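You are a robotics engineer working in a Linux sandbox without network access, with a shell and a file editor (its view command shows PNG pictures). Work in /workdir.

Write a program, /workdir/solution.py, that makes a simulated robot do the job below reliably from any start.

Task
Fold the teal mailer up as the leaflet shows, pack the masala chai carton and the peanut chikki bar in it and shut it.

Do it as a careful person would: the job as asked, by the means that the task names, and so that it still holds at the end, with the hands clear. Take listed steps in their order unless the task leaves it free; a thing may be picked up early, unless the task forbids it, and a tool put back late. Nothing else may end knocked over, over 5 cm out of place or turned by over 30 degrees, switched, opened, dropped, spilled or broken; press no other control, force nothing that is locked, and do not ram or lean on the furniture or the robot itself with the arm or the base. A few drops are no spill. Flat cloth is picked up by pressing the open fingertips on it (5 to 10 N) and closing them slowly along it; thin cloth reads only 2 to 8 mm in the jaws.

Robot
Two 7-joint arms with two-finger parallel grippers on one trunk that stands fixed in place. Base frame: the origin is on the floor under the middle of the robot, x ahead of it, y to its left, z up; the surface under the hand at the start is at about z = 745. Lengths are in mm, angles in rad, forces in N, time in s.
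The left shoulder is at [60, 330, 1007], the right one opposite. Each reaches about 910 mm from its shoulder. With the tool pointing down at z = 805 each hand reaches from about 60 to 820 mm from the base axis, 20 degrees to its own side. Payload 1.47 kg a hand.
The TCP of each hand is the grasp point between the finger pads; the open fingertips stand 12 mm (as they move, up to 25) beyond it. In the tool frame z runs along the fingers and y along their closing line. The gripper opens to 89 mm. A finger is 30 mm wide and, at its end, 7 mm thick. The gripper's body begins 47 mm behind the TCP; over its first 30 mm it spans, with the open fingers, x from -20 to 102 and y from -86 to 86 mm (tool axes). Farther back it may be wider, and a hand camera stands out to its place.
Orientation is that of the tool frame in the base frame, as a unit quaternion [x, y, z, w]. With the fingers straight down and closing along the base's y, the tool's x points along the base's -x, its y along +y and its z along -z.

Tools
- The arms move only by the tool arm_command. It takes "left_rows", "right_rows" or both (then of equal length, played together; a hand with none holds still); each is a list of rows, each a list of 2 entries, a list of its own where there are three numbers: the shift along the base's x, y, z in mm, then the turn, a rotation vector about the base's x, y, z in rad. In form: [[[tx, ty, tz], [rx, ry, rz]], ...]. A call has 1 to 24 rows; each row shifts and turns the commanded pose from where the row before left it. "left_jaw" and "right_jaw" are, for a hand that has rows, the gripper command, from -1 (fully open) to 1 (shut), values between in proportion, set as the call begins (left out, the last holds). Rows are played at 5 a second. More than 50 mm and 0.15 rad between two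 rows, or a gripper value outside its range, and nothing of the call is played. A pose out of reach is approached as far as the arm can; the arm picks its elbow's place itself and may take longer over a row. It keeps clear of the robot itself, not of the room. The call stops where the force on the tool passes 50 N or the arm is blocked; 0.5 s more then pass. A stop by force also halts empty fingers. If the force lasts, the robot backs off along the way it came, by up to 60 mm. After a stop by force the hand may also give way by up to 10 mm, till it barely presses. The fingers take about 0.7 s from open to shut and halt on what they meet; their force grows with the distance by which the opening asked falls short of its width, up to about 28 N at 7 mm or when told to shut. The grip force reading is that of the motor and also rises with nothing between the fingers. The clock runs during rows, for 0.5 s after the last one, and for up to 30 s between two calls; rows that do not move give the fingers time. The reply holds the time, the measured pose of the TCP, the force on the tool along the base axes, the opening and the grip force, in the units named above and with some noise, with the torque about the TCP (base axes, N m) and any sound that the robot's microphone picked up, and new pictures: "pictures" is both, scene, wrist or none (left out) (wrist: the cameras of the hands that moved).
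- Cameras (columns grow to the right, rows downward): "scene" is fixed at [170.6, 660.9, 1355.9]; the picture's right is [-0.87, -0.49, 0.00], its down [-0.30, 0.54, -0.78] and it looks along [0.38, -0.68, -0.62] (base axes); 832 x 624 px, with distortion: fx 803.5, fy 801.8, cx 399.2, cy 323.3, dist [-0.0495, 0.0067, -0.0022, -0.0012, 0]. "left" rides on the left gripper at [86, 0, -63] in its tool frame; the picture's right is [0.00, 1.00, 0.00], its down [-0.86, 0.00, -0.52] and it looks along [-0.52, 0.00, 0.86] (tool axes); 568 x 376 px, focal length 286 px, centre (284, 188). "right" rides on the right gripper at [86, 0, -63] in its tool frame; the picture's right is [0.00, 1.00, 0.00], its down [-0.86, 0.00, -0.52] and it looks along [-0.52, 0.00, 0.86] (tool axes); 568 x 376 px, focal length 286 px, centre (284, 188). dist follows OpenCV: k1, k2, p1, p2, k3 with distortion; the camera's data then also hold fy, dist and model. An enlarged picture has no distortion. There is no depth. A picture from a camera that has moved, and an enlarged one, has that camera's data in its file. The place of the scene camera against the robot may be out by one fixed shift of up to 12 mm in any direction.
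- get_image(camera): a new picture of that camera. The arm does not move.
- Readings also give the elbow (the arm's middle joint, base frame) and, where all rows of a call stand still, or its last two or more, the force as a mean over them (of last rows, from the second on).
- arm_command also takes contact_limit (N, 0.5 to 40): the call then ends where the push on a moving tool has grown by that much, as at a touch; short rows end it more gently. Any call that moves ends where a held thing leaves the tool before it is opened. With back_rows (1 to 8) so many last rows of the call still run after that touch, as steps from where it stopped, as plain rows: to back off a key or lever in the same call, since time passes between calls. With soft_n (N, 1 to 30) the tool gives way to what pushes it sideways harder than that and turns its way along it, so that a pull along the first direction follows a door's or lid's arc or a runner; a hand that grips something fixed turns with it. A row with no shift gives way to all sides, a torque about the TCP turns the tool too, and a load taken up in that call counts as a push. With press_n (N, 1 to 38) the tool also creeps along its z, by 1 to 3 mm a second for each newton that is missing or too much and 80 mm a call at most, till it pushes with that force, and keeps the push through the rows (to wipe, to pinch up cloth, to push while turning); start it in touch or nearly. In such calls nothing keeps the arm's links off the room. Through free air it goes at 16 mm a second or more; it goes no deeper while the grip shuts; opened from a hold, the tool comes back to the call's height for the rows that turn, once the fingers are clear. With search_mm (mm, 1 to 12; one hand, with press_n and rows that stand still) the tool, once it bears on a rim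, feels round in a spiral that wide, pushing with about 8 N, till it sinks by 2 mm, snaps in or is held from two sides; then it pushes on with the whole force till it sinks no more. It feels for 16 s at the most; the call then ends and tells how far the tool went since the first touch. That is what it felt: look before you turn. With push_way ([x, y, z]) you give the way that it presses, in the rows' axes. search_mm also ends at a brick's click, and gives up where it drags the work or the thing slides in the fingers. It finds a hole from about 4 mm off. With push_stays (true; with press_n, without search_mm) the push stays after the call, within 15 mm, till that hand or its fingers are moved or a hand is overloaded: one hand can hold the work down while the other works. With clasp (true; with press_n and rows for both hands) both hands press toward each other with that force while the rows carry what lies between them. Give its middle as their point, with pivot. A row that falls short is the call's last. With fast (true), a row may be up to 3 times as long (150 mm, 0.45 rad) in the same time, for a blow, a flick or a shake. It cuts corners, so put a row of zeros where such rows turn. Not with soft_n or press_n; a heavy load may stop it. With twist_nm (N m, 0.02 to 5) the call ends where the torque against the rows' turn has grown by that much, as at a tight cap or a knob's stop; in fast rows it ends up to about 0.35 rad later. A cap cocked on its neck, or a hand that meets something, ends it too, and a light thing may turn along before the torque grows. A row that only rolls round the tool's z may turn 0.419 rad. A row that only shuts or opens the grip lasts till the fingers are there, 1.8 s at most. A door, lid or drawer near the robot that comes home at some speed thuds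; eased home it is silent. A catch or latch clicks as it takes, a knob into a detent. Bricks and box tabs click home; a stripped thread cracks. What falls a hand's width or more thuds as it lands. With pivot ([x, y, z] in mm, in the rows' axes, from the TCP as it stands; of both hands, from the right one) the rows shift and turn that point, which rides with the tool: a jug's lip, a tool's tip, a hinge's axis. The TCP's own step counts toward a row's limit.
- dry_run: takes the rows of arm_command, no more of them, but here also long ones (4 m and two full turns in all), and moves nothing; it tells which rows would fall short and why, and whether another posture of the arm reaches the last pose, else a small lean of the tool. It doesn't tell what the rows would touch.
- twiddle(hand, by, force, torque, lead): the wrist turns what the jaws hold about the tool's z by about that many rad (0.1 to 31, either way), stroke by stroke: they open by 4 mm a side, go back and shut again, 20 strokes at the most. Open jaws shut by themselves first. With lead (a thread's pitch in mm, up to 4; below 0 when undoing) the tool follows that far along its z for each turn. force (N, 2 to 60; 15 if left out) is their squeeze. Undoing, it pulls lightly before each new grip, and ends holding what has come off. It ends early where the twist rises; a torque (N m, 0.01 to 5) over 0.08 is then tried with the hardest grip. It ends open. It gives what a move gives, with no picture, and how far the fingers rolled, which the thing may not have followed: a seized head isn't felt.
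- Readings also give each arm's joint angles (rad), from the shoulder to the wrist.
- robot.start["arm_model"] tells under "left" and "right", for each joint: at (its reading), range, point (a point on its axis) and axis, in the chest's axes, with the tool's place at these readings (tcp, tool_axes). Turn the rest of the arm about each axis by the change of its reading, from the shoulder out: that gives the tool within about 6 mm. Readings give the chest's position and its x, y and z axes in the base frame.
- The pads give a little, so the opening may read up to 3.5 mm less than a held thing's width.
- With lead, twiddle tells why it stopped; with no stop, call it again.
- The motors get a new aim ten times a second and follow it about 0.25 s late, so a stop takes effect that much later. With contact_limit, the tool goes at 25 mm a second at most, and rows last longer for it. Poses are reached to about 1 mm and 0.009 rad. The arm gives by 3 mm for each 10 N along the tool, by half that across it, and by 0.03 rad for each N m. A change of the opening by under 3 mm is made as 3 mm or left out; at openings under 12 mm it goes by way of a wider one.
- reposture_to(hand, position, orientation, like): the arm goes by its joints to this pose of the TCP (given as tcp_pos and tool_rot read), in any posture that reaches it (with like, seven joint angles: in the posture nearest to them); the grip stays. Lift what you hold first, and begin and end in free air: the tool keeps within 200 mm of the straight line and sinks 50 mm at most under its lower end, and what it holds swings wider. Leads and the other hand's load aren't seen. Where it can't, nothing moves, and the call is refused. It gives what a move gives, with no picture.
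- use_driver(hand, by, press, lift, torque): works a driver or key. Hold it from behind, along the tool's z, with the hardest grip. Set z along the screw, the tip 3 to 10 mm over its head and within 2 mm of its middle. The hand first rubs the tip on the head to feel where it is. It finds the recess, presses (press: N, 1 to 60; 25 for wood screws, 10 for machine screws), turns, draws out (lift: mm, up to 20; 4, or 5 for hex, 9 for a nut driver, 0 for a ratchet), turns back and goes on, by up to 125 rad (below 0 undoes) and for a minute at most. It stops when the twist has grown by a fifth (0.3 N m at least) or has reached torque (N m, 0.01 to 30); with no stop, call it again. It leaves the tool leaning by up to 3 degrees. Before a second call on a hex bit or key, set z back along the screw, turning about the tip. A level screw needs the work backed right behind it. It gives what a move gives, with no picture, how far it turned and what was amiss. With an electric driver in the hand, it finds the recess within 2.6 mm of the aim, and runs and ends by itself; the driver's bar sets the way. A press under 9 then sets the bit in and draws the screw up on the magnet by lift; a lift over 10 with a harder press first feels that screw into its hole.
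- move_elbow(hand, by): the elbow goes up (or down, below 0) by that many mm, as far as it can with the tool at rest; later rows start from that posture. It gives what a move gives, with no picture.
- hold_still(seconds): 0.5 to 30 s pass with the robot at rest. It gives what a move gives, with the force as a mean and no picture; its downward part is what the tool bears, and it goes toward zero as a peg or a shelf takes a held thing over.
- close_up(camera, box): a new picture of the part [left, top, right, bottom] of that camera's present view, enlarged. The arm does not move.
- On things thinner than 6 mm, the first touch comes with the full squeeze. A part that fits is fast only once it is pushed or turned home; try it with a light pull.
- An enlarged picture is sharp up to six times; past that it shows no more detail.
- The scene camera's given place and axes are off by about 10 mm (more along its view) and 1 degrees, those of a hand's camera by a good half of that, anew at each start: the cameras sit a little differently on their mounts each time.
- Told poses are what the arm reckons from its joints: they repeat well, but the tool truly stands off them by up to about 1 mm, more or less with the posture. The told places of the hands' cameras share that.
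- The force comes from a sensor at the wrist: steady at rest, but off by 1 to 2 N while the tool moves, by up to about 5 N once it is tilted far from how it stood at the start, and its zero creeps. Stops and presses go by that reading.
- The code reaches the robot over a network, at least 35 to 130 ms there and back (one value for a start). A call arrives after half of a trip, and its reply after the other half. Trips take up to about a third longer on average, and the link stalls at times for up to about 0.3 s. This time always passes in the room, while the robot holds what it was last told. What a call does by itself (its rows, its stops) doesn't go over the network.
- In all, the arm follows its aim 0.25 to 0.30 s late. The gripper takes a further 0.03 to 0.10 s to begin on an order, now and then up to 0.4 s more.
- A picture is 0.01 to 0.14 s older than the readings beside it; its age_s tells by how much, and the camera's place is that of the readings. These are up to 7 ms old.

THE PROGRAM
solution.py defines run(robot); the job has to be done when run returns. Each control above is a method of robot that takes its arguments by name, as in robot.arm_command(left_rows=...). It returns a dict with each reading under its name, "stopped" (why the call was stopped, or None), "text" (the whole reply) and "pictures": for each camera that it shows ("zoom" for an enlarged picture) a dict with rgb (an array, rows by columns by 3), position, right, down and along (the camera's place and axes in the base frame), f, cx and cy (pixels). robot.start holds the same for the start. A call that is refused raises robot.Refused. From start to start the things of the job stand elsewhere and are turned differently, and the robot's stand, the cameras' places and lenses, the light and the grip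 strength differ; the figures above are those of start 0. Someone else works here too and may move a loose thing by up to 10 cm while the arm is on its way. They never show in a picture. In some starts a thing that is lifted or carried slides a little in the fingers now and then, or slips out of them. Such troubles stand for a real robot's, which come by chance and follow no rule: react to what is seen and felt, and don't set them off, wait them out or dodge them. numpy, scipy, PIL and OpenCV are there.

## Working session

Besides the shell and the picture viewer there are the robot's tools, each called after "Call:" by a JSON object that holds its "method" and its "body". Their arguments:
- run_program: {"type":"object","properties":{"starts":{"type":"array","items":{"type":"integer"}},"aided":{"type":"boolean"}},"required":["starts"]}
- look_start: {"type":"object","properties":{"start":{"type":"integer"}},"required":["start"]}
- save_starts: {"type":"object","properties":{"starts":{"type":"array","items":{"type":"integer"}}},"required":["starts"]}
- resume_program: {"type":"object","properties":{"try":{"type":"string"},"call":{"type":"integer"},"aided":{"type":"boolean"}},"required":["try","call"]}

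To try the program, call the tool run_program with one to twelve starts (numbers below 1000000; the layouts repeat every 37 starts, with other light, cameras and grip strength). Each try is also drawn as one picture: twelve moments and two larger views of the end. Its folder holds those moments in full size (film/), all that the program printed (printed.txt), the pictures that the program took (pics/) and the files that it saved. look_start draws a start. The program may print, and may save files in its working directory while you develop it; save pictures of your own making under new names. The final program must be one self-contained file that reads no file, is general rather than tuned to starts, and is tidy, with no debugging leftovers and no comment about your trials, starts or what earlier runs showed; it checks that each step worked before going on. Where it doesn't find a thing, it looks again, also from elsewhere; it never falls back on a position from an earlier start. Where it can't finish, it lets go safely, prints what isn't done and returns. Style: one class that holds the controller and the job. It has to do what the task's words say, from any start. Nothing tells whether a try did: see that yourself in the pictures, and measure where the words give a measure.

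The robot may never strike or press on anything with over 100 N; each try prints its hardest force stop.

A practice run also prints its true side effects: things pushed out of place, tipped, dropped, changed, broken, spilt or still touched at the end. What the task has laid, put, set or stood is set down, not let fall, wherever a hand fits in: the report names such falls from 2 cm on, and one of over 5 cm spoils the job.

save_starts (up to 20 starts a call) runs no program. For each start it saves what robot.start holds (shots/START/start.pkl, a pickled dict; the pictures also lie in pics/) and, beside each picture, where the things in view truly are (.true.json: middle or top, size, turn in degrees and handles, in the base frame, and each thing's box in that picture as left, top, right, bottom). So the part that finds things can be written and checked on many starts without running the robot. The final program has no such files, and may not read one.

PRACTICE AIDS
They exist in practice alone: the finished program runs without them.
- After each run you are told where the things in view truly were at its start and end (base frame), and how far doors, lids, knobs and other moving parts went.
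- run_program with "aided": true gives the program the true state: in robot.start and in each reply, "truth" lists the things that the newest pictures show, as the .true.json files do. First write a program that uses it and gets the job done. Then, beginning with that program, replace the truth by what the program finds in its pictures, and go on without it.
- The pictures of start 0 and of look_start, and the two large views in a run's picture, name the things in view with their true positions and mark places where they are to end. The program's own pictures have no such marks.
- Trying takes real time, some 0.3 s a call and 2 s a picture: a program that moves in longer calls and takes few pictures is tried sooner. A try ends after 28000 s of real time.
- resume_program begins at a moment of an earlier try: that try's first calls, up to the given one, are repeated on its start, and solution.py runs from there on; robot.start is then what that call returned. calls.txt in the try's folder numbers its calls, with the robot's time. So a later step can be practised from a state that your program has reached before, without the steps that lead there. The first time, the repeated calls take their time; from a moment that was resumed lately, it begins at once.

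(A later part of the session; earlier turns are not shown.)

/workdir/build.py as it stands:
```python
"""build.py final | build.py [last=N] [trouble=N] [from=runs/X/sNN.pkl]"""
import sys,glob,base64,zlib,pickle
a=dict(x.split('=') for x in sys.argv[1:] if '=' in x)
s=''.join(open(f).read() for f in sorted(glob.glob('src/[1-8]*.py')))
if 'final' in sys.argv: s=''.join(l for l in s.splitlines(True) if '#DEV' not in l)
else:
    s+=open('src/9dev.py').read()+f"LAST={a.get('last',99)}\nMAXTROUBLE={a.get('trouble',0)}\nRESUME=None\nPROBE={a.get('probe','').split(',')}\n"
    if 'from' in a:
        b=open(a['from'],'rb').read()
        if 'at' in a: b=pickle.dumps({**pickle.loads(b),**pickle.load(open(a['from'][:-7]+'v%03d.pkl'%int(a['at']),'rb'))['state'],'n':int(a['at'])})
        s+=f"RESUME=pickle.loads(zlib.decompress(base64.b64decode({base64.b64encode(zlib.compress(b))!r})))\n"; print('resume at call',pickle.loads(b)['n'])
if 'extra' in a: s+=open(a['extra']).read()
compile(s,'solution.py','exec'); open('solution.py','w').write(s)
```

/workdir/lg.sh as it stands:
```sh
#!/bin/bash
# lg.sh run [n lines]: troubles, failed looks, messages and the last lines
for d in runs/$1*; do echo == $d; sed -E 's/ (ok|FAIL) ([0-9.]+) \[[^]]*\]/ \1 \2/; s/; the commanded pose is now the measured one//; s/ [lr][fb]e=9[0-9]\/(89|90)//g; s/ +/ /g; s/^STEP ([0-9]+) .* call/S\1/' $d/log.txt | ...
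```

View /workdir/v/a.png

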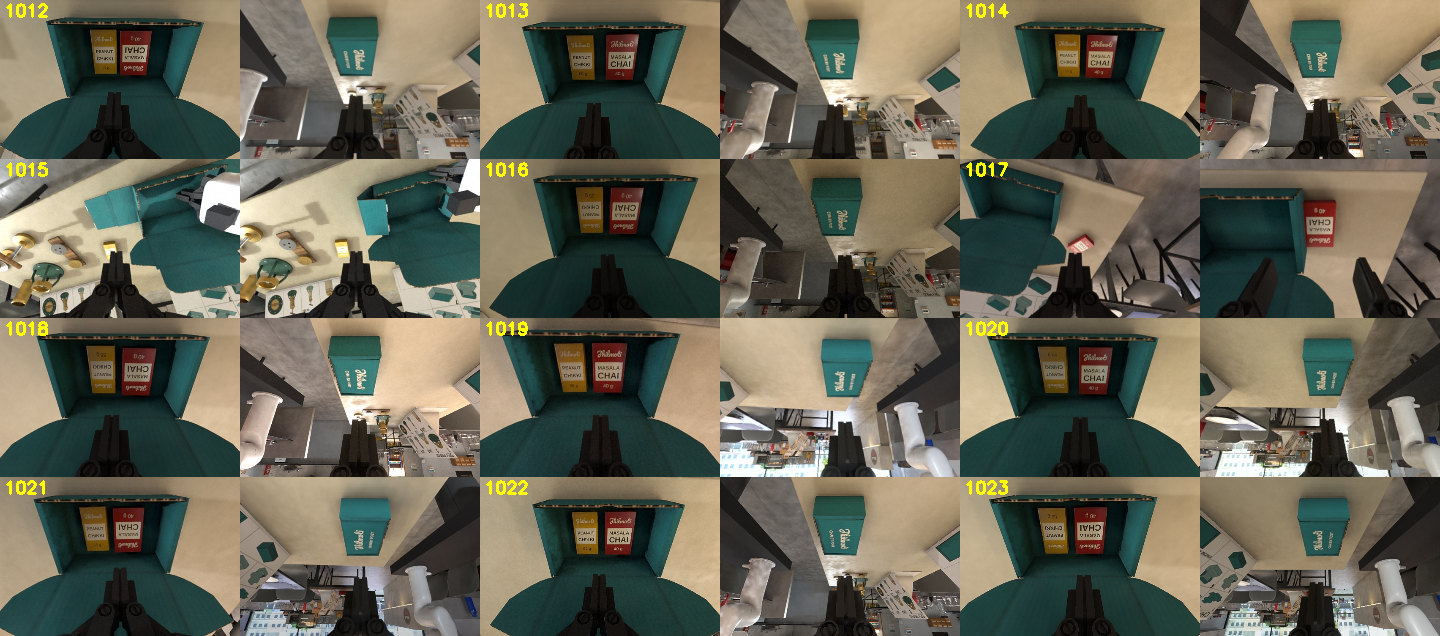

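View /workdir/runs/082_start1015/film.png

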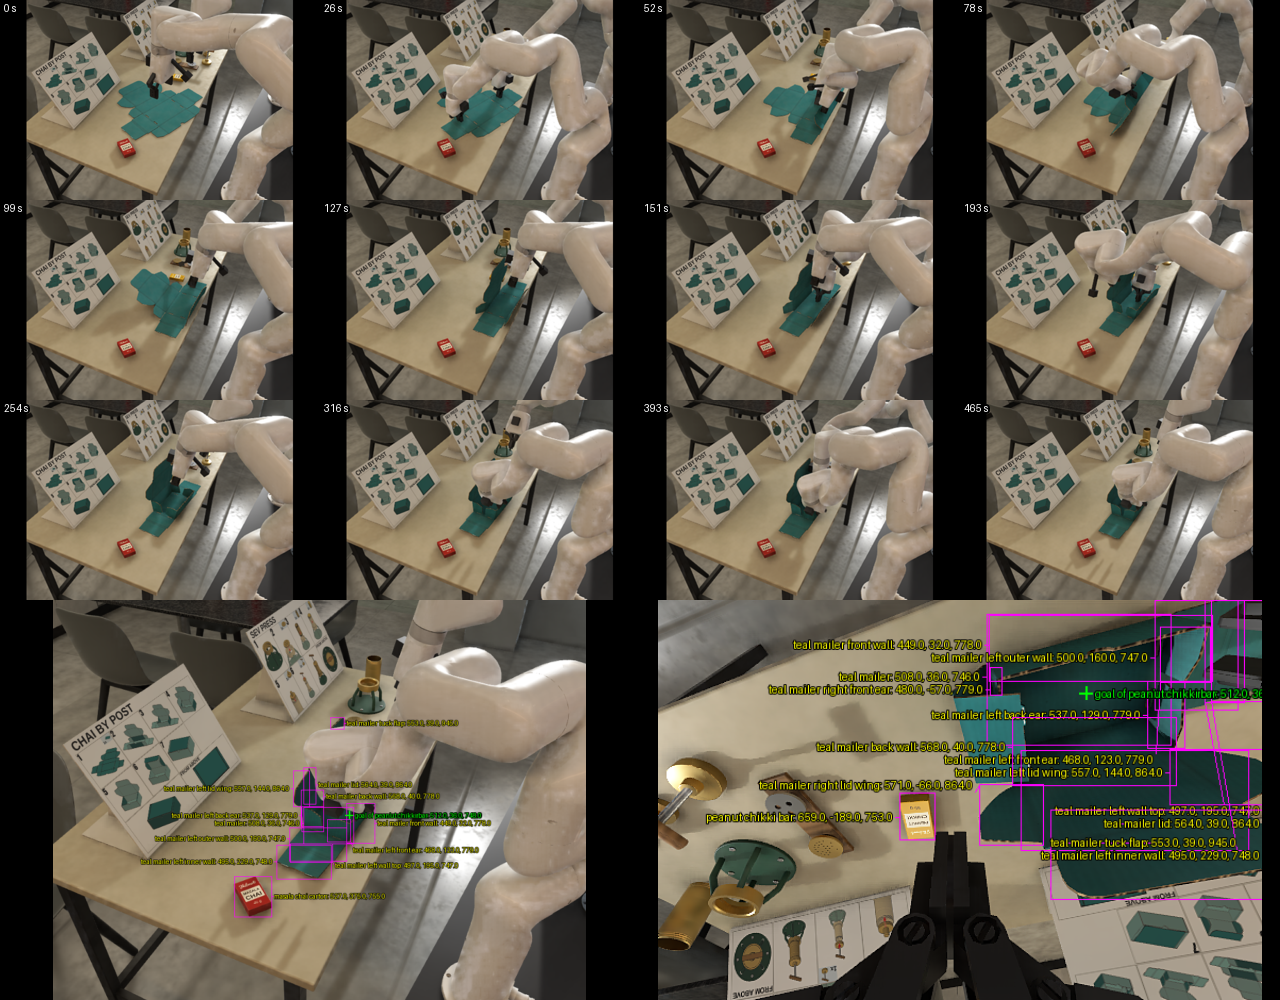

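```bash
cd /workdir && cat > pm.py <<'E'
import glob,sys,cv2,numpy as np
d=sys.argv[1]; a,b=int(sys.argv[2]),int(sys.argv[3]); n=int(sys.argv[4]) if len(sys.argv)>4 else 4
P=sorted(glob.glob(f'runs/{d}/pics/*.png'))[a:b]
w=1400//n; ims=[]
for p in P:
    im=cv2.resize(cv2.imread(p),(w,w*376//568),interpolation=cv2.INTER_AREA); cv2.putText(im,p.split('/')[-1][:-4],(4,16),0,.5,(0,255,255),2); ims.append(im)
while len(ims)%n: ims.append(ims[0]*0)
cv2.imwrite('v/a.png',np.vstack([np.hstack(ims[i:i+n]) for i in range(0,len(ims),n)]))
E
python3 pm.py 082_start1015 10 38
```

```text
(no output)
```

View /workdir/v/a.png

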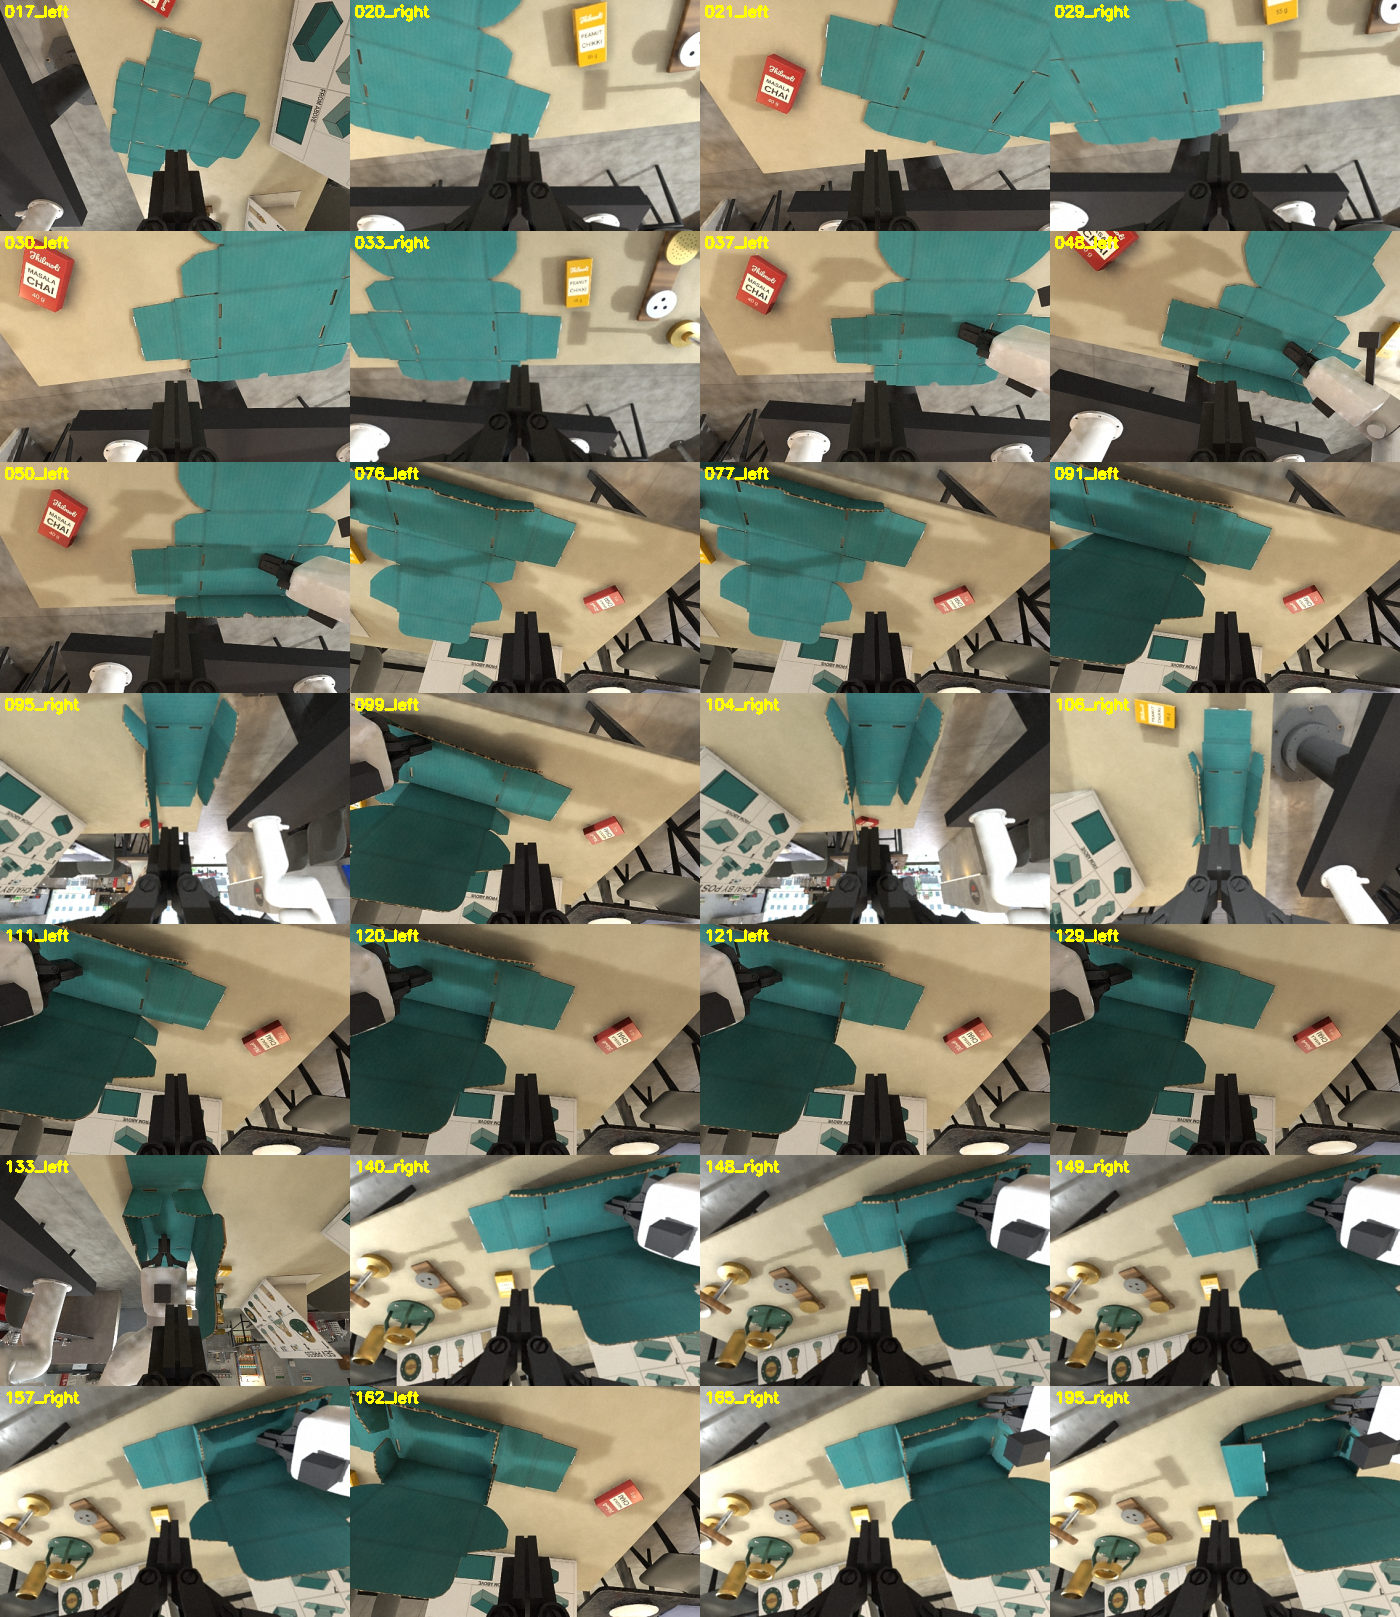

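```bash
cd /workdir && cp solution.py good_082.py && python3 build.py trouble=2 last=12
```

```text
(no output)
```

Call:
{"method": "run_program", "body": {"starts": [1015,1017,1018,1023], "aided": true}}

```text
start 1015: the program ran to its end; ended at 536 s after 289 calls; force stops 3, the hardest at 56 N; side effects: none; picture: runs/083_start1015/film.png
truly, at the start (base frame, mm): teal mailer middle [515.0, 84.0, 746.0], turned -106.0 degrees; masala chai carton middle [527.0, 375.0, 755.0], turned -120.0 degrees; teal mailer inside top [518.0, 83.0, 748.0], turned -106.0 degrees; peanut chikki bar middle [600.0, -195.0, 753.0], turned -76.0 degrees; teal mailer right wall top middle [472.0, -70.0, 746.0], turned to 0.0 degrees (shut 90.0, open 0.0); teal mailer right inner wall middle [463.0, -103.0, 746.0], turned to 0.0 degrees (shut 90.0, open 0.0); teal mailer right outer wall middle [481.0, -37.0, 746.0], turned to -0.0 degrees (shut 90.0, open 0.0); teal mailer right front ear middle [400.0, -4.0, 746.0], turned to -0.0 degrees (shut 90.0, open 0.0); teal mailer right back ear middle [567.0, -50.0, 746.0], turned to 0.0 degrees (shut 90.0, open 0.0); teal mailer left front ear middle [462.0, 218.0, 746.0], turned to -0.0 degrees (shut 90.0, open 0.0); teal mailer front wall middle [430.0, 107.0, 746.0], turned to 0.0 degrees (shut 90.0, open 0.0); teal mailer back wall middle [600.0, 60.0, 746.0], turned to -0.0 degrees (shut 90.0, open 0.0); teal mailer right lid wing middle [655.0, -64.0, 746.0], turned to 0.0 degrees (shut 90.0, open 0.0); teal mailer left wall top middle [557.0, 238.0, 746.0], turned to 0.0 degrees (shut 90.0, open 0.0); teal mailer left outer wall middle [548.0, 204.0, 746.0], turned to -0.0 degrees (shut 90.0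, open 0.0); teal mailer left inner wall middle [567.0, 271.0, 746.0], turned to 0.0 degrees (shut 90.0, open 0.0)
truly, at the end (base frame, mm): teal mailer middle [466.0, -9.0, 746.0], turned -80.0 degrees; masala chai carton middle [458.0, 22.0, 758.0], turned 101.0 degrees; teal mailer inside top [470.0, -8.0, 748.0], turned -80.0 degrees; peanut chikki bar middle [471.0, -43.0, 756.0], turned 101.0 degrees; teal mailer right lid wing middle [541.0, -102.0, 865.0], turned to 0.9 degrees (shut 90.0, open 0.0); teal mailer right wall top middle [481.0, -98.0, 810.0], turned to 85.9 degrees (shut 90.0, open 0.0); teal mailer right front ear middle [450.0, -103.0, 777.0], turned to 89.5 degrees (shut 90.0, open 0.0); teal mailer right outer wall middle [482.0, -101.0, 778.0], turned to 89.6 degrees (shut 90.0, open 0.0); teal mailer right inner wall middle [481.0, -94.0, 779.0], turned to 93.4 degrees (shut 90.0, open 0.0); teal mailer tuck flap middle [527.0, 2.0, 947.0], turned to -1.2 degrees (shut 90.0, open 0.0); teal mailer right back ear middle [513.0, -92.0, 777.0], turned to 89.5 degrees (shut 90.0, open 0.0); teal mailer lid middle [524.0, 1.0, 864.0], turned to -1.2 degrees (shut 90.0, open 0.0); teal mailer front wall middle [410.0, -19.0, 778.0], turned to 90.1 degrees (shut 90.0, open 0.0); teal mailer left lid wing middle [505.0, 105.0, 865.0], turned to -0.2 degrees (shut 90.0, open 0.0); teal mailer back wall middle [522.0, 1.0, 778.0], turned to 89.5 degrees (shut 90.0, open 0.0); teal mailer left wall top middle [450.0, 80.0, 810.0], turned to 85.4 degrees (shut 90.0, open 0.0)
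truly, parts that move: teal mailer right wall top turns from 90 (shut) to 0 (open) degrees: 0 at the start, -0.1 to 99.2 on the way, 85.9 at the end; teal mailer right inner wall turns from 90 (shut) to 0 (open) degrees: 0 at the start, 0 to 108.8 on the way, 93.4 at the end; teal mailer right outer wall turns from 90 (shut) to 0 (open) degrees: -0 at the start, -0.3 to 90.4 on the way, 89.6 at the end; teal mailer right front ear turns from 90 (shut) to 0 (open) degrees: -0 at the start, -21.2 to 162.2 on the way, 89.5 at the end; teal mailer right back ear turns from 90 (shut) to 0 (open) degrees: 0 at the start, -62.6 to 159.3 on the way, 89.5 at the end; teal mailer left front ear turns from 90 (shut) to 0 (open) degrees: -0 at the start, -21.2 to 160.4 on the way, 89.5 at the end; teal mailer front wall turns from 90 (shut) to 0 (open) degrees: 0 at the start, 0 to 144.1 on the way, 90.1 at the end; teal mailer back wall turns from 90 (shut) to 0 (open) degrees: -0 at the start, -0 to 157.5 on the way, 89.5 at the end
Trouble in rolling the right side wall: the arm was stopped (stopped in row 2 (right hand): the force on the tool passed its limit at 56 N (the readings are from after the stop); the commanded pose is now the measured one).
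Trouble in packing the peanut chikki bar: the arm was stopped (stopped in row 15 (right hand): the force on the tool passed its limit at 50 N (the readings are from after the stop); the commanded pose is now the measured one).
Drawing back the right hand: the arm was stopped (stopped in row 1 (right hand): the force on the tool passed its limit at 50 N (the readings are from after the stop); the commanded pose is now the measured one).
stopped at step 13

start 1017: the program ran to its end; ended at 471 s after 247 calls; force stops 0; side effects: none; picture: runs/083_start1017/film.png
truly, at the start (base frame, mm): teal mailer middle [564.0, -215.0, 746.0], turned -82.0 degrees; masala chai carton middle [667.0, 37.0, 755.0], turned -138.0 degrees; teal mailer inside top [568.0, -215.0, 748.0], turned -82.0 degrees; peanut chikki bar middle [512.0, -503.0, 753.0], turned 46.0 degrees; steel gathiya die middle [452.0, -678.0, 767.0], turned -13.0 degrees; teal mailer right front ear middle [494.0, -341.0, 746.0], turned to -0.0 degrees (shut 90.0, open 0.0); teal mailer right inner wall middle [591.0, -408.0, 746.0], turned to 0.0 degrees (shut 90.0, open 0.0); teal mailer right wall top middle [586.0, -374.0, 746.0], turned to 0.0 degrees (shut 90.0, open 0.0); die rest middle [497.0, -688.0, 755.0], turned -103.0 degrees; press cap middle [366.0, -746.0, 793.0], turned -13.0 degrees; brass sev die middle [542.0, -699.0, 767.0], turned -13.0 degrees; teal mailer right outer wall middle [581.0, -339.0, 746.0], turned to -0.0 degrees (shut 90.0, open 0.0); teal mailer front wall middle [477.0, -228.0, 746.0], turned to 0.0 degrees (shut 90.0, open 0.0)
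truly, at the end (base frame, mm): teal mailer middle [496.0, -138.0, 746.0], turned -107.0 degrees; masala chai carton middle [504.0, -108.0, 758.0], turned -107.0 degrees; teal mailer inside top [499.0, -139.0, 748.0], turned -107.0 degrees; peanut chikki bar middle [484.0, -171.0, 756.0], turned 73.0 degrees; teal mailer right lid wing middle [520.0, -256.0, 865.0], turned to 0.0 degrees (shut 90.0, open 0.0); teal mailer right wall top middle [469.0, -224.0, 810.0], turned to 84.7 degrees (shut 90.0, open 0.0); teal mailer right front ear middle [439.0, -214.0, 777.0], turned to 89.5 degrees (shut 90.0, open 0.0); teal mailer right outer wall middle [468.0, -227.0, 778.0], turned to 89.6 degrees (shut 90.0, open 0.0); teal mailer right inner wall middle [470.0, -220.0, 779.0], turned to 94.7 degrees (shut 90.0, open 0.0); teal mailer tuck flap middle [554.0, -156.0, 947.0], turned to -0.2 degrees (shut 90.0, open 0.0); teal mailer lid middle [552.0, -155.0, 864.0], turned to -1.1 degrees (shut 90.0, open 0.0); teal mailer front wall middle [442.0, -121.0, 778.0], turned to 90.3 degrees (shut 90.0, open 0.0); teal mailer left lid wing middle [583.0, -55.0, 865.0], turned to 0.7 degrees (shut 90.0, open 0.0); teal mailer back wall middle [550.0, -155.0, 778.0], turned to 89.5 degrees (shut 90.0, open 0.0); teal mailer left wall top middle [523.0, -52.0, 810.0], turned to 83.1 degrees (shut 90.0, open 0.0); teal mailer left outer wall middle [524.0, -49.0, 778.0], turned to 89.6 degrees (shut 90.0, open 0.0)
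truly, parts that move: teal mailer right front ear turns from 90 (shut) to 0 (open) degrees: -0 at the start, -26.3 to 161.3 on the way, 89.5 at the end; teal mailer right inner wall turns from 90 (shut) to 0 (open) degrees: 0 at the start, 0 to 108.7 on the way, 94.7 at the end; teal mailer right wall top turns from 90 (shut) to 0 (open) degrees: 0 at the start, 0 to 99 on the way, 84.7 at the end; teal mailer right outer wall turns from 90 (shut) to 0 (open) degrees: -0 at the start, -0 to 90.4 on the way, 89.6 at the end; teal mailer front wall turns from 90 (shut) to 0 (open) degrees: 0 at the start, 0 to 146 on the way, 90.3 at the end; teal mailer left inner wall turns from 90 (shut) to 0 (open) degrees: 0 at the start, 0 to 109 on the way, 96.2 at the end; teal mailer left wall top turns from 90 (shut) to 0 (open) degrees: 0 at the start, -0.1 to 98.4 on the way, 83.1 at the end; teal mailer left front ear turns from 90 (shut) to 0 (open) degrees: -0 at the start, -26.3 to 162.9 on the way, 89.5 at the end
stopped at step 13

start 1018: the program ran to its end; ended at 422 s after 235 calls; force stops 0; side effects: none; picture: runs/083_start1018/film.png
truly, at the start (base frame, mm): teal mailer middle [600.0, -124.0, 746.0], turned -113.0 degrees; masala chai carton middle [594.0, 158.0, 755.0], turned -50.0 degrees; teal mailer inside top [604.0, -125.0, 748.0], turned -113.0 degrees; peanut chikki bar middle [705.0, -414.0, 753.0], turned -124.0 degrees; press cap middle [462.0, -657.0, 793.0], turned -8.0 degrees; press piston middle [473.0, -754.0, 760.0], turned -8.0 degrees; steel gathiya die middle [542.0, -582.0, 767.0], turned -8.0 degrees; gram flour dough middle [477.0, -866.0, 781.0], turned -8.0 degrees; dough saucer middle [477.0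, -866.0, 749.0], turned -8.0 degrees; die rest middle [588.0, -589.0, 755.0], turned -98.0 degrees
truly, at the end (base frame, mm): teal mailer middle [530.0, -150.0, 746.0], turned -99.0 degrees; masala chai carton middle [533.0, -126.0, 758.0], turned -99.0 degrees; teal mailer inside top [534.0, -151.0, 748.0], turned -99.0 degrees; peanut chikki bar middle [522.0, -184.0, 756.0], turned -98.0 degrees; teal mailer right lid wing middle [572.0, -263.0, 865.0], turned to -0.2 degrees (shut 90.0, open 0.0); teal mailer right wall top middle [516.0, -239.0, 810.0], turned to 84.7 degrees (shut 90.0, open 0.0); teal mailer right front ear middle [485.0, -234.0, 777.0], turned to 89.5 degrees (shut 90.0, open 0.0); teal mailer right outer wall middle [516.0, -242.0, 778.0], turned to 89.6 degrees (shut 90.0, open 0.0); teal mailer right inner wall middle [517.0, -235.0, 779.0], turned to 94.6 degrees (shut 90.0, open 0.0); teal mailer tuck flap middle [591.0, -159.0, 947.0], turned to -0.1 degrees (shut 90.0, open 0.0); teal mailer lid middle [588.0, -159.0, 864.0], turned to -1.4 degrees (shut 90.0, open 0.0); teal mailer front wall middle [474.0, -141.0, 778.0], turned to 89.9 degrees (shut 90.0, open 0.0); teal mailer left lid wing middle [604.0, -55.0, 865.0], turned to 1.4 degrees (shut 90.0, open 0.0); teal mailer back wall middle [586.0, -159.0, 778.0], turned to 89.4 degrees (shut 90.0, open 0.0); teal mailer left wall top middle [544.0, -61.0, 810.0], turned to 83.6 degrees (shut 90.0, open 0.0); teal mailer left front ear middle [513.0, -56.0, 777.0], turned to 89.5 degrees (shut 90.0, open 0.0)
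truly, parts that move: teal mailer left front ear turns from 90 (shut) to 0 (open) degrees: -0 at the start, -26.6 to 162.6 on the way, 89.5 at the end; teal mailer right front ear turns from 90 (shut) to 0 (open) degrees: -0 at the start, -26.6 to 162.3 on the way, 89.5 at the end; teal mailer front wall turns from 90 (shut) to 0 (open) degrees: 0 at the start, 0 to 146.1 on the way, 89.9 at the end; teal mailer right outer wall turns from 90 (shut) to 0 (open) degrees: -0 at the start, -0 to 90.5 on the way, 89.6 at the end; teal mailer right wall top turns from 90 (shut) to 0 (open) degrees: 0 at the start, 0 to 99.1 on the way, 84.7 at the end; teal mailer right inner wall turns from 90 (shut) to 0 (open) degrees: 0 at the start, 0 to 108.8 on the way, 94.6 at the end; teal mailer right back ear turns from 90 (shut) to 0 (open) degrees: 0 at the start, -41.2 to 167.6 on the way, 89.6 at the end; teal mailer back wall turns from 90 (shut) to 0 (open) degrees: -0 at the start, -0 to 151.6 on the way, 89.4 at the end
stopped at step 13

start 1023: the program ran to its end; ended at 428 s after 236 calls; force stops 0; side effects: none; picture: runs/083_start1023/film.png
truly, at the start (base frame, mm): teal mailer middle [439.0, 132.0, 746.0], turned -61.0 degrees; masala chai carton middle [487.0, 424.0, 755.0], turned 78.0 degrees; teal mailer inside top [443.0, 134.0, 748.0], turned -61.0 degrees; peanut chikki bar middle [690.0, -132.0, 753.0], turned -96.0 degrees; press cap middle [444.0, -491.0, 793.0], turned 5.0 degrees; teal mailer left back ear middle [460.0, 275.0, 746.0], turned to 0.0 degrees (shut 90.0, open 0.0); teal mailer left lid wing middle [541.0, 309.0, 746.0], turned to 0.0 degrees (shut 90.0, open 0.0); teal mailer left inner wall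 middle [345.0, 302.0, 746.0], turned to 0.0 degrees (shut 90.0, open 0.0); teal mailer left wall top middle [362.0, 272.0, 746.0], turned to 0.0 degrees (shut 90.0, open 0.0); teal mailer left outer wall middle [379.0, 242.0, 746.0], turned to -0.0 degrees (shut 90.0, open 0.0); press piston middle [478.0, -583.0, 760.0], turned 5.0 degrees; steel gathiya die middle [505.0, -400.0, 767.0], turned 5.0 degrees; teal mailer lid middle [592.0, 217.0, 746.0], turned to -0.0 degrees (shut 90.0, open 0.0); teal mailer back wall middle [516.0, 175.0, 746.0], turned to -0.0 degrees (shut 90.0, open 0.0); gram flour dough middle [508.0, -691.0, 781.0], turned 5.0 degrees; die rest middle [550.0, -395.0, 755.0], turned -85.0 degrees
truly, at the end (base frame, mm): teal mailer middle [454.0, 32.0, 746.0], turned -84.0 degrees; masala chai carton middle [450.0, 54.0, 758.0], turned -84.0 degrees; teal mailer inside top [458.0, 32.0, 748.0], turned -84.0 degrees; peanut chikki bar middle [456.0, -4.0, 756.0], turned -84.0 degrees; teal mailer right lid wing middle [523.0, -67.0, 865.0], turned to 1.0 degrees (shut 90.0, open 0.0); teal mailer right wall top middle [464.0, -58.0, 810.0], turned to 83.7 degrees (shut 90.0, open 0.0); teal mailer right front ear middle [432.0, -61.0, 777.0], turned to 89.5 degrees (shut 90.0, open 0.0); teal mailer right outer wall middle [464.0, -61.0, 778.0], turned to 89.6 degrees (shut 90.0, open 0.0); teal mailer right inner wall middle [463.0, -54.0, 779.0], turned to 95.6 degrees (shut 90.0, open 0.0); teal mailer tuck flap middle [515.0, 38.0, 947.0], turned to -0.1 degrees (shut 90.0, open 0.0); teal mailer lid middle [513.0, 38.0, 864.0], turned to -1.4 degrees (shut 90.0, open 0.0); teal mailer front wall middle [398.0, 26.0, 778.0], turned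 to 90.1 degrees (shut 90.0, open 0.0); teal mailer left lid wing middle [501.0, 143.0, 865.0], turned to 0.6 degrees (shut 90.0, open 0.0); teal mailer back wall middle [510.0, 38.0, 778.0], turned to 89.4 degrees (shut 90.0, open 0.0); teal mailer left wall top middle [444.0, 121.0, 810.0], turned to 85.2 degrees (shut 90.0, open 0.0); teal mailer left front ear middle [413.0, 118.0, 777.0], turned to 89.5 degrees (shut 90.0, open 0.0)
truly, parts that move: teal mailer left back ear turns from 90 (shut) to 0 (open) degrees: 0 at the start, -43.7 to 161.2 on the way, 89.5 at the end; teal mailer left lid wing turns from 90 (shut) to 0 (open) degrees: 0 at the start, 0 to 3.8 on the way, 0.6 at the end; teal mailer left inner wall turns from 90 (shut) to 0 (open) degrees: 0 at the start, 0 to 108.9 on the way, 94.1 at the end; teal mailer left wall top turns from 90 (shut) to 0 (open) degrees: 0 at the start, 0 to 99.2 on the way, 85.2 at the end; teal mailer left outer wall turns from 90 (shut) to 0 (open) degrees: -0 at the start, -0 to 90.4 on the way, 89.6 at the end; teal mailer lid turns from 90 (shut) to 0 (open) degrees: -0 at the start, -1.4 to 6.7 on the way, -1.4 at the end; teal mailer back wall turns from 90 (shut) to 0 (open) degrees: -0 at the start, -0 to 152.2 on the way, 89.4 at the end; teal mailer front wall turns from 90 (shut) to 0 (open) degrees: 0 at the start, 0 to 144.9 on the way, 90.1 at the end
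stopped at step 13
```

```bash
cd /workdir && ./lg.sh 083 1; echo; sed -E 's/ +/ /g' runs/083_start1015/log.txt | cut -c1-190 | sed -n 8,80p
```

```text
== runs/083_start1015
S9  ! 138 ['stopped in row 2 (right hand): the force on the tool passed its limit at 56 N (the readings are from after the stop)']
S9 TROUBLE 138 the arm was stopped (stopped in row 2 (right hand): the force on the tool passed its limit at 56 N (the readings are from after the stop))
S12  ! 252 ['stopped in row 15 (right hand): the force on the tool passed its limit at 50 N (the readings are from after the stop)']
S12 TROUBLE 252 the arm was stopped (stopped in row 15 (right hand): the force on the tool passed its limit at 50 N (the readings are from after the stop))
S12  ! 254 ['stopped in row 1 (right hand): the force on the tool passed its limit at 50 N (the readings are from after the stop)']
S13 S13 289 t 536.2
== runs/083_start1017
S13 S13 247 t 471.1
== runs/083_start1018
S13 S13 235 t 422.3
== runs/083_start1023
S13 S13 236 t 427.9

 look 39 l ok 1.00 [0.3 0.3 0.1] [457.7 13. 277. ] err [0. 0.3 0. 0. ] F=88/83 B=0/0
STEP 3 creasing the back wall call 39 t 58.2
 look 41 l ok 1.00 [0.5 0.3 0.1] [457.7 13. 277. ] err [-0. 0.3 -0. 0. ] F=87/83 B=0/0
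 look 60 l ok 0.95 [0.3 0.3 0.1] [459.1 -6.4 277. ] err [ 1.6 -0.3 0. 0. ] F=88/83 B=26/26
STEP 4 folding up the back wall call 60 t 100.1
 look 61 l ok 0.94 [0.3 0.3 0.1] [459.2 -6.5 276.9] err [ 1.5 -0.3 0.1 0. ] F=88/83 B=26/26
 look 71 l ok 0.66 [0.3 0.4 0.2] [467.5 -7.7 277.3] err [ 1.5 -5.8 -1.3 0. ] F=89/70 B=95/93 rbe=-16/-32
STEP 5 folding in the left back ear call 71 t 130.4
 look 75 r ok 0.73 [0.6 1.1 0.2] [462.7 -10.1 276. ] err [-0.2 -1.7 0. 0. ] F=73/70 B=95/nan rbe=-23/-32 lbe=2/nan
 look 78 l ok 0.73 [0.4 0.4 0.2] [466.4 -8.6 277.3] err [ 0.7 -5.6 -1.3 0. ] F=75/70 B=94/92 rbe=-23/-32 lbe=-15/-32
 look 85 l ok 0.86 [0.4 0.4 0.2] [463.8 -9.3 277.8] err [ 0.2 -3.9 -0.8 0. ] F=76/70 B=83/82 rbe=-23/-32 lbe=96/94
STEP 6 folding in the left front ear call 85 t 157.4
 look 86 l ok 0.87 [0.4 0.4 0.2] [463.8 -9.6 277.8] err [-0.1 -3.9 -0.8 0. ] F=76/70 B=83/82 rbe=-23/-32 lfe=90/-7
 look 93 l ok 0.83 [0.4 0.4 0.2] [461.3 -9. 277.1] err [ 0.8 -1.4 -0.1 0. ] F=76/80 B=83/83 rbe=-23/-32 lfe=93/92 lbe=96/89
STEP 7 folding in the right back ear call 93 t 175.4
 look 96 l ok 0.78 [0.6 0.6 0.2] [462.4 -12.7 277.4] err [-3. -2. -0.4 0. ] F=83/80 B=84/83 rbe=-3/-32 lbe=96/89
 look 102 r ok 0.84 [0.3 0.4 0.2] [460.4 -11.2 276.9] err [-1.1 0.8 0.1 0. ] F=82/80 B=83/83 rbe=-16/-32 lbe=96/89
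 look 109 r ok 0.89 [0.3 0.4 0.2] [460.4 -11.3 276.9] err [-0.2 0.6 0.1 0. ] F=82/80 B=84/84 rbe=90/91 lbe=96/89
STEP 8 folding in the right front ear call 109 t 214.7
 look 110 r ok 0.89 [0.3 0.4 0.2] [460.6 -11.3 276.9] err [-0.3 0.5 0.1 0. ] F=81/80 B=84/84 rfe=-7/-7 lbe=96/89
 look 117 r ok 0.87 [0.4 0.4 0.2] [460.7 -11.2 276.9] err [-0.1 0.3 0.1 0. ] F=81/80 B=86/86 rfe=93/93 lbe=96/89
STEP 9 rolling the right side wall call 117 t 230.1
 look 121 l ok 0.86 [0.3 0.4 0.1] [461.3 -8.3 277.2] err [ 1.5 -1.5 -0.2 0. ] F=81/80 B=86/nan rO=-1/0 lbe=96/89
 look 124 r ok 0.88 [0.4 0.4 0.2] [460.7 -8.2 277. ] err [-0.3 -0.7 -0. 1. ] F=81/89 B=85/85 rO=0/0 lbe=96/89
 look 130 r ok 0.80 [0.4 0.4 0.2] [461. -8.4 277.2] err [-0.5 -0.9 -0.2 1. ] F=90/89 B=92/91 rO=0/nan lbe=96/89
 ! 138 ['stopped in row 2 (right hand): the force on the tool passed its limit at 56 N (the readings are from after the stop); the commanded pose is now the measured one']
TROUBLE 138 the arm was stopped (stopped in row 2 (right hand): the force on the tool passed its limit at 56 N (the readings are from after the stop); the commanded pose is now the measured 
 look 146 r ok 0.65 [1.3 0.4 0.2] [459.8 -8.9 277.8] err [-5.7 1.9 0.2 0. ] F=90/84 B=89/88 rO=52/nan lbe=96/89
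 look 151 l ok 0.84 [0.3 0.4 0.1] [462. -0.8 278.3] err [ 2.1 -1.4 -0.3 0. ] F=90/84 B=89/nan rO=50/48 rT=0/47 lbe=96/89
 look 154 r ok 0.65 [0.4 0.6 0.4] [461.9 -1.7 277.9] err [ 0.1 -1. 0.1 0. ] F=90/89 B=88/88 rO=73/48 lbe=96/89
 ! 165 ['heard: click, click']
 look 172 r ok 0.89 [0.4 0.5 0.4] [461.6 -1.9 277.9] err [-0. -0.6 0.1 0. ] F=91/90 B=88/88 rO=90/nan rT=93/86 rI=86/94 lbe=96/89
STEP 10 rolling the left side wall call 172 t 336.2
 look 177 r ok 0.89 [0.3 0.4 0.2] [461.4 -2. 278.1] err [-0. -0.4 -0.1 0. ] F=91/90 B=89/nan rT=93/86 rI=86/94 lbe=95/89 lO=-1/nan
 look 180 l ok 0.88 [0.5 0.6 0.3] [463.2 -1. 278.6] err [ 0.8 -1.4 -0.6 0. ] F=91/90 B=89/88 rT=93/86 rI=86/94 lbe=96/89 lO=2/0
 ! 190 ['stopped in row 4 (left hand): the held thing left the tool; the commanded pose is now the measured one']
 ! 196 ['heard: click, click']
 look 203 l ok 0.88 [0.4 0.5 0.4] [466.6 0.1 279.2] err [ 0.6 -2.7 -1.2 0. ] F=92/90 B=90/89 rT=93/86 rI=86/94 lO=91/90 lT=93/85 lI=86/94
STEP 11 packing the masala chai carton call 203 t 388.8
 look 208 l ok 0.92 [0.3 0.4 0.3] [465.8 -4.8 280.1] err [ 0.9 -1.9 -0.1 0. ] F=92/nan B=90/nan rT=93/86 rI=86/94 lT=93/85 lI=86/94
 sight 212 [525.6 374.7 60.4] [[0.38, 526.0, 375.0, 60.0], [0.38, 525.0, 375.0, 61.0], [0.37, 525.0, 375.0, 61.0]] ([527.0, 375.0, 755.0], 60.0, 0)
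 look 217 r ok 0.90 [0.3 0.4 0.2] [464.5 -6.5 279.8] err [-0.6 -0.4 0.2 0. ] F=92/90 B=90/89 rT=93/86 rI=86/94 lbe=96/90 lT=93/85
 look 219 r ok 0.91 [0.3 0.4 0.2] [464.4 -6.6 279.8] err [-0.6 -0.3 0.2 0. ] F=92/90 B=90/89 rT=93/86 rI=86/94 lbe=96/90 lT=93/85
 look 221 r ok 0.92 [0.3 0.4 0.2] [464.5 -6.7 279.8] err [-0.7 -0.4 0.2 0. ] F=93/nan B=90/nan rT=93/86 rI=86/94 lbe=96/90 lT=93/85 lI=86/94
 look 223 r ok 0.90 [0.3 0.4 0.2] [464.4 -6.9 279.8] err [-0.9 -0.2 0.2 0. ] F=93/nan B=90/nan rT=93/86 lbe=96/90 lT=93/85 lI=86/94
 look 225 r ok 0.88 [0.3 0.4 0.3] [464.5 -6.8 279.8] err [-0.9 -0.4 0.2 0. ] F=93/90 B=90/89 rT=93/86 rI=86/94 lbe=96/90 lT=93/85 lI=86/94
 sight 230 [461. 18.6 99.7] [[0.38, 461.0, 19.0, 100.0], [0.38, 461.0, 19.0, 100.0], [0.38, 461.0, 19.0, 100.0]] ([459.0, 17.0, 758.0], 100.0, 0)
STEP 12 packing the peanut chikki bar call 231 t 434.6
 look 233 r ok 0.92 [0.3 0.4 0.2] [464.6 -6.9 279.9] err [-0.9 0.6 0.1 0. ] F=94/nan B=89/nan rT=93/86 rI=86/94 lT=93/85 lI=86/94
 sight 237 [ 599.6 -194.8 104.1] [[0.37, 600.0, -195.0, 104.0], [0.36, 600.0, -195.0, 104.0], [0.35, 599.0, -195.0, 104.0]] ([600.0, -195.0, 753.0], 104.0, 0)
 look 242 l ok 0.87 [0.3 0.4 0.2] [465.5 -5.5 280.3] err [ 0.4 -0.6 -0.3 0. ] F=94/nan B=89/89 rT=93/86 rI=86/94 lT=93/85
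 look 244 l ok 0.88 [0.3 0.4 0.3] [465.8 -5.6 280.3] err [ 0.3 -0.9 -0.3 0. ] F=94/nan B=89/nan rT=93/86 rI=86/94 lT=93/85
 look 246 l ok 0.87 [0.3 0.4 0.2] [465.7 -5.6 280.3] err [ 0.3 -0.7 -0.3 0. ] F=95/nan B=89/nan rT=93/86 rI=86/94 lT=93/85
 look 248 l ok 0.87 [0.3 0.4 0.2] [465.6 -5.6 280.3] err [ 0.3 -0.7 -0.3 0. ] F=95/90 B=89/89 rT=93/86 rI=86/94 lT=93/85
 look 250 l ok 0.80 [0.3 0.5 0.3] [465.8 -5.4 280.4] err [ 0.4 -0.8 -0.4 0. ] F=95/90 B=89/89 rT=93/86 rI=86/94 lT=93/85 lI=86/94
 ! 252 ['stopped in row 15 (right hand): the force on the tool passed its limit at 50 N (the readings are from after the stop); the commanded pose is now the measured one']
TROUBLE 252 the arm was stopped (stopped in row 15 (right hand): the force on the tool passed its limit at 50 N (the readings are from after the stop); the commanded pose is now the measured
 ! 254 ['stopped in row 1 (right hand): the force on the tool passed its limit at 50 N (the readings are from after the stop); the commanded pose is now the measured one']
 look 266 r ok 0.93 [0.3 0.4 0.2] [465. -6.3 279.9] err [-0.3 0. 0.1 0. ] F=96/nan B=89/nan rT=93/86 rI=86/94 lT=92/85 lI=86/94
 sight 270 [ 600. -193.9 104.6] [[0.37, 600.0, -194.0, 105.0], [0.36, 600.0, -194.0, 104.0], [0.36, 599.0, -194.0, 105.0]] ([600.0, -194.0, 753.0], 104.0, 0)
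 look 275 l ok 0.88 [0.3 0.4 0.2] [465.8 -4.7 280.4] err [ 1.2 -1.1 -0.4 0. ] F=96/nan B=89/nan rT=93/86 rI=86/94 lT=92/85
 look 277 l ok 0.89 [0.3 0.4 0.2] [465.9 -4.7 280.4] err [ 1.1 -1.1 -0.4 0. ] F=96/nan B=89/nan rT=92/86 rI=86/94 lT=92/85
 look 279 l ok 0.88 [0.3 0.4 0.2] [465.8 -4.7 280.3] err [ 1.2 -1. -0.3 0. ] F=96/nan B=89/nan rT=92/86 rI=86/94 lT=92/85
 look 281 l ok 0.88 [0.3 0.4 0.2] [465.8 -4.7 280.3] err [ 1.2 -1.1 -0.3 0. ] F=97/nan B=89/89 rT=92/86 rI=86/94 lT=92/85
 look 283 l ok 0.84 [0.3 0.5 0.3] [466. -4.7 280.4] err [ 1.1 -1.2 -0.4 0. ] F=97/90 B=89/89 rT=92/86 rI=86/94 lT=92/85 lI=86/94
 sight 288 [473. -42.9 100.3] [[0.35, 473.0, -43.0, 100.0], [0.35, 473.0, -43.0, 100.0], [0.35, 473.0, -43.0, 100.0]] ([471.0, -43.0, 756.0], 101.0, 0)
STEP 13 checking the contents call 289 t 536.2
```

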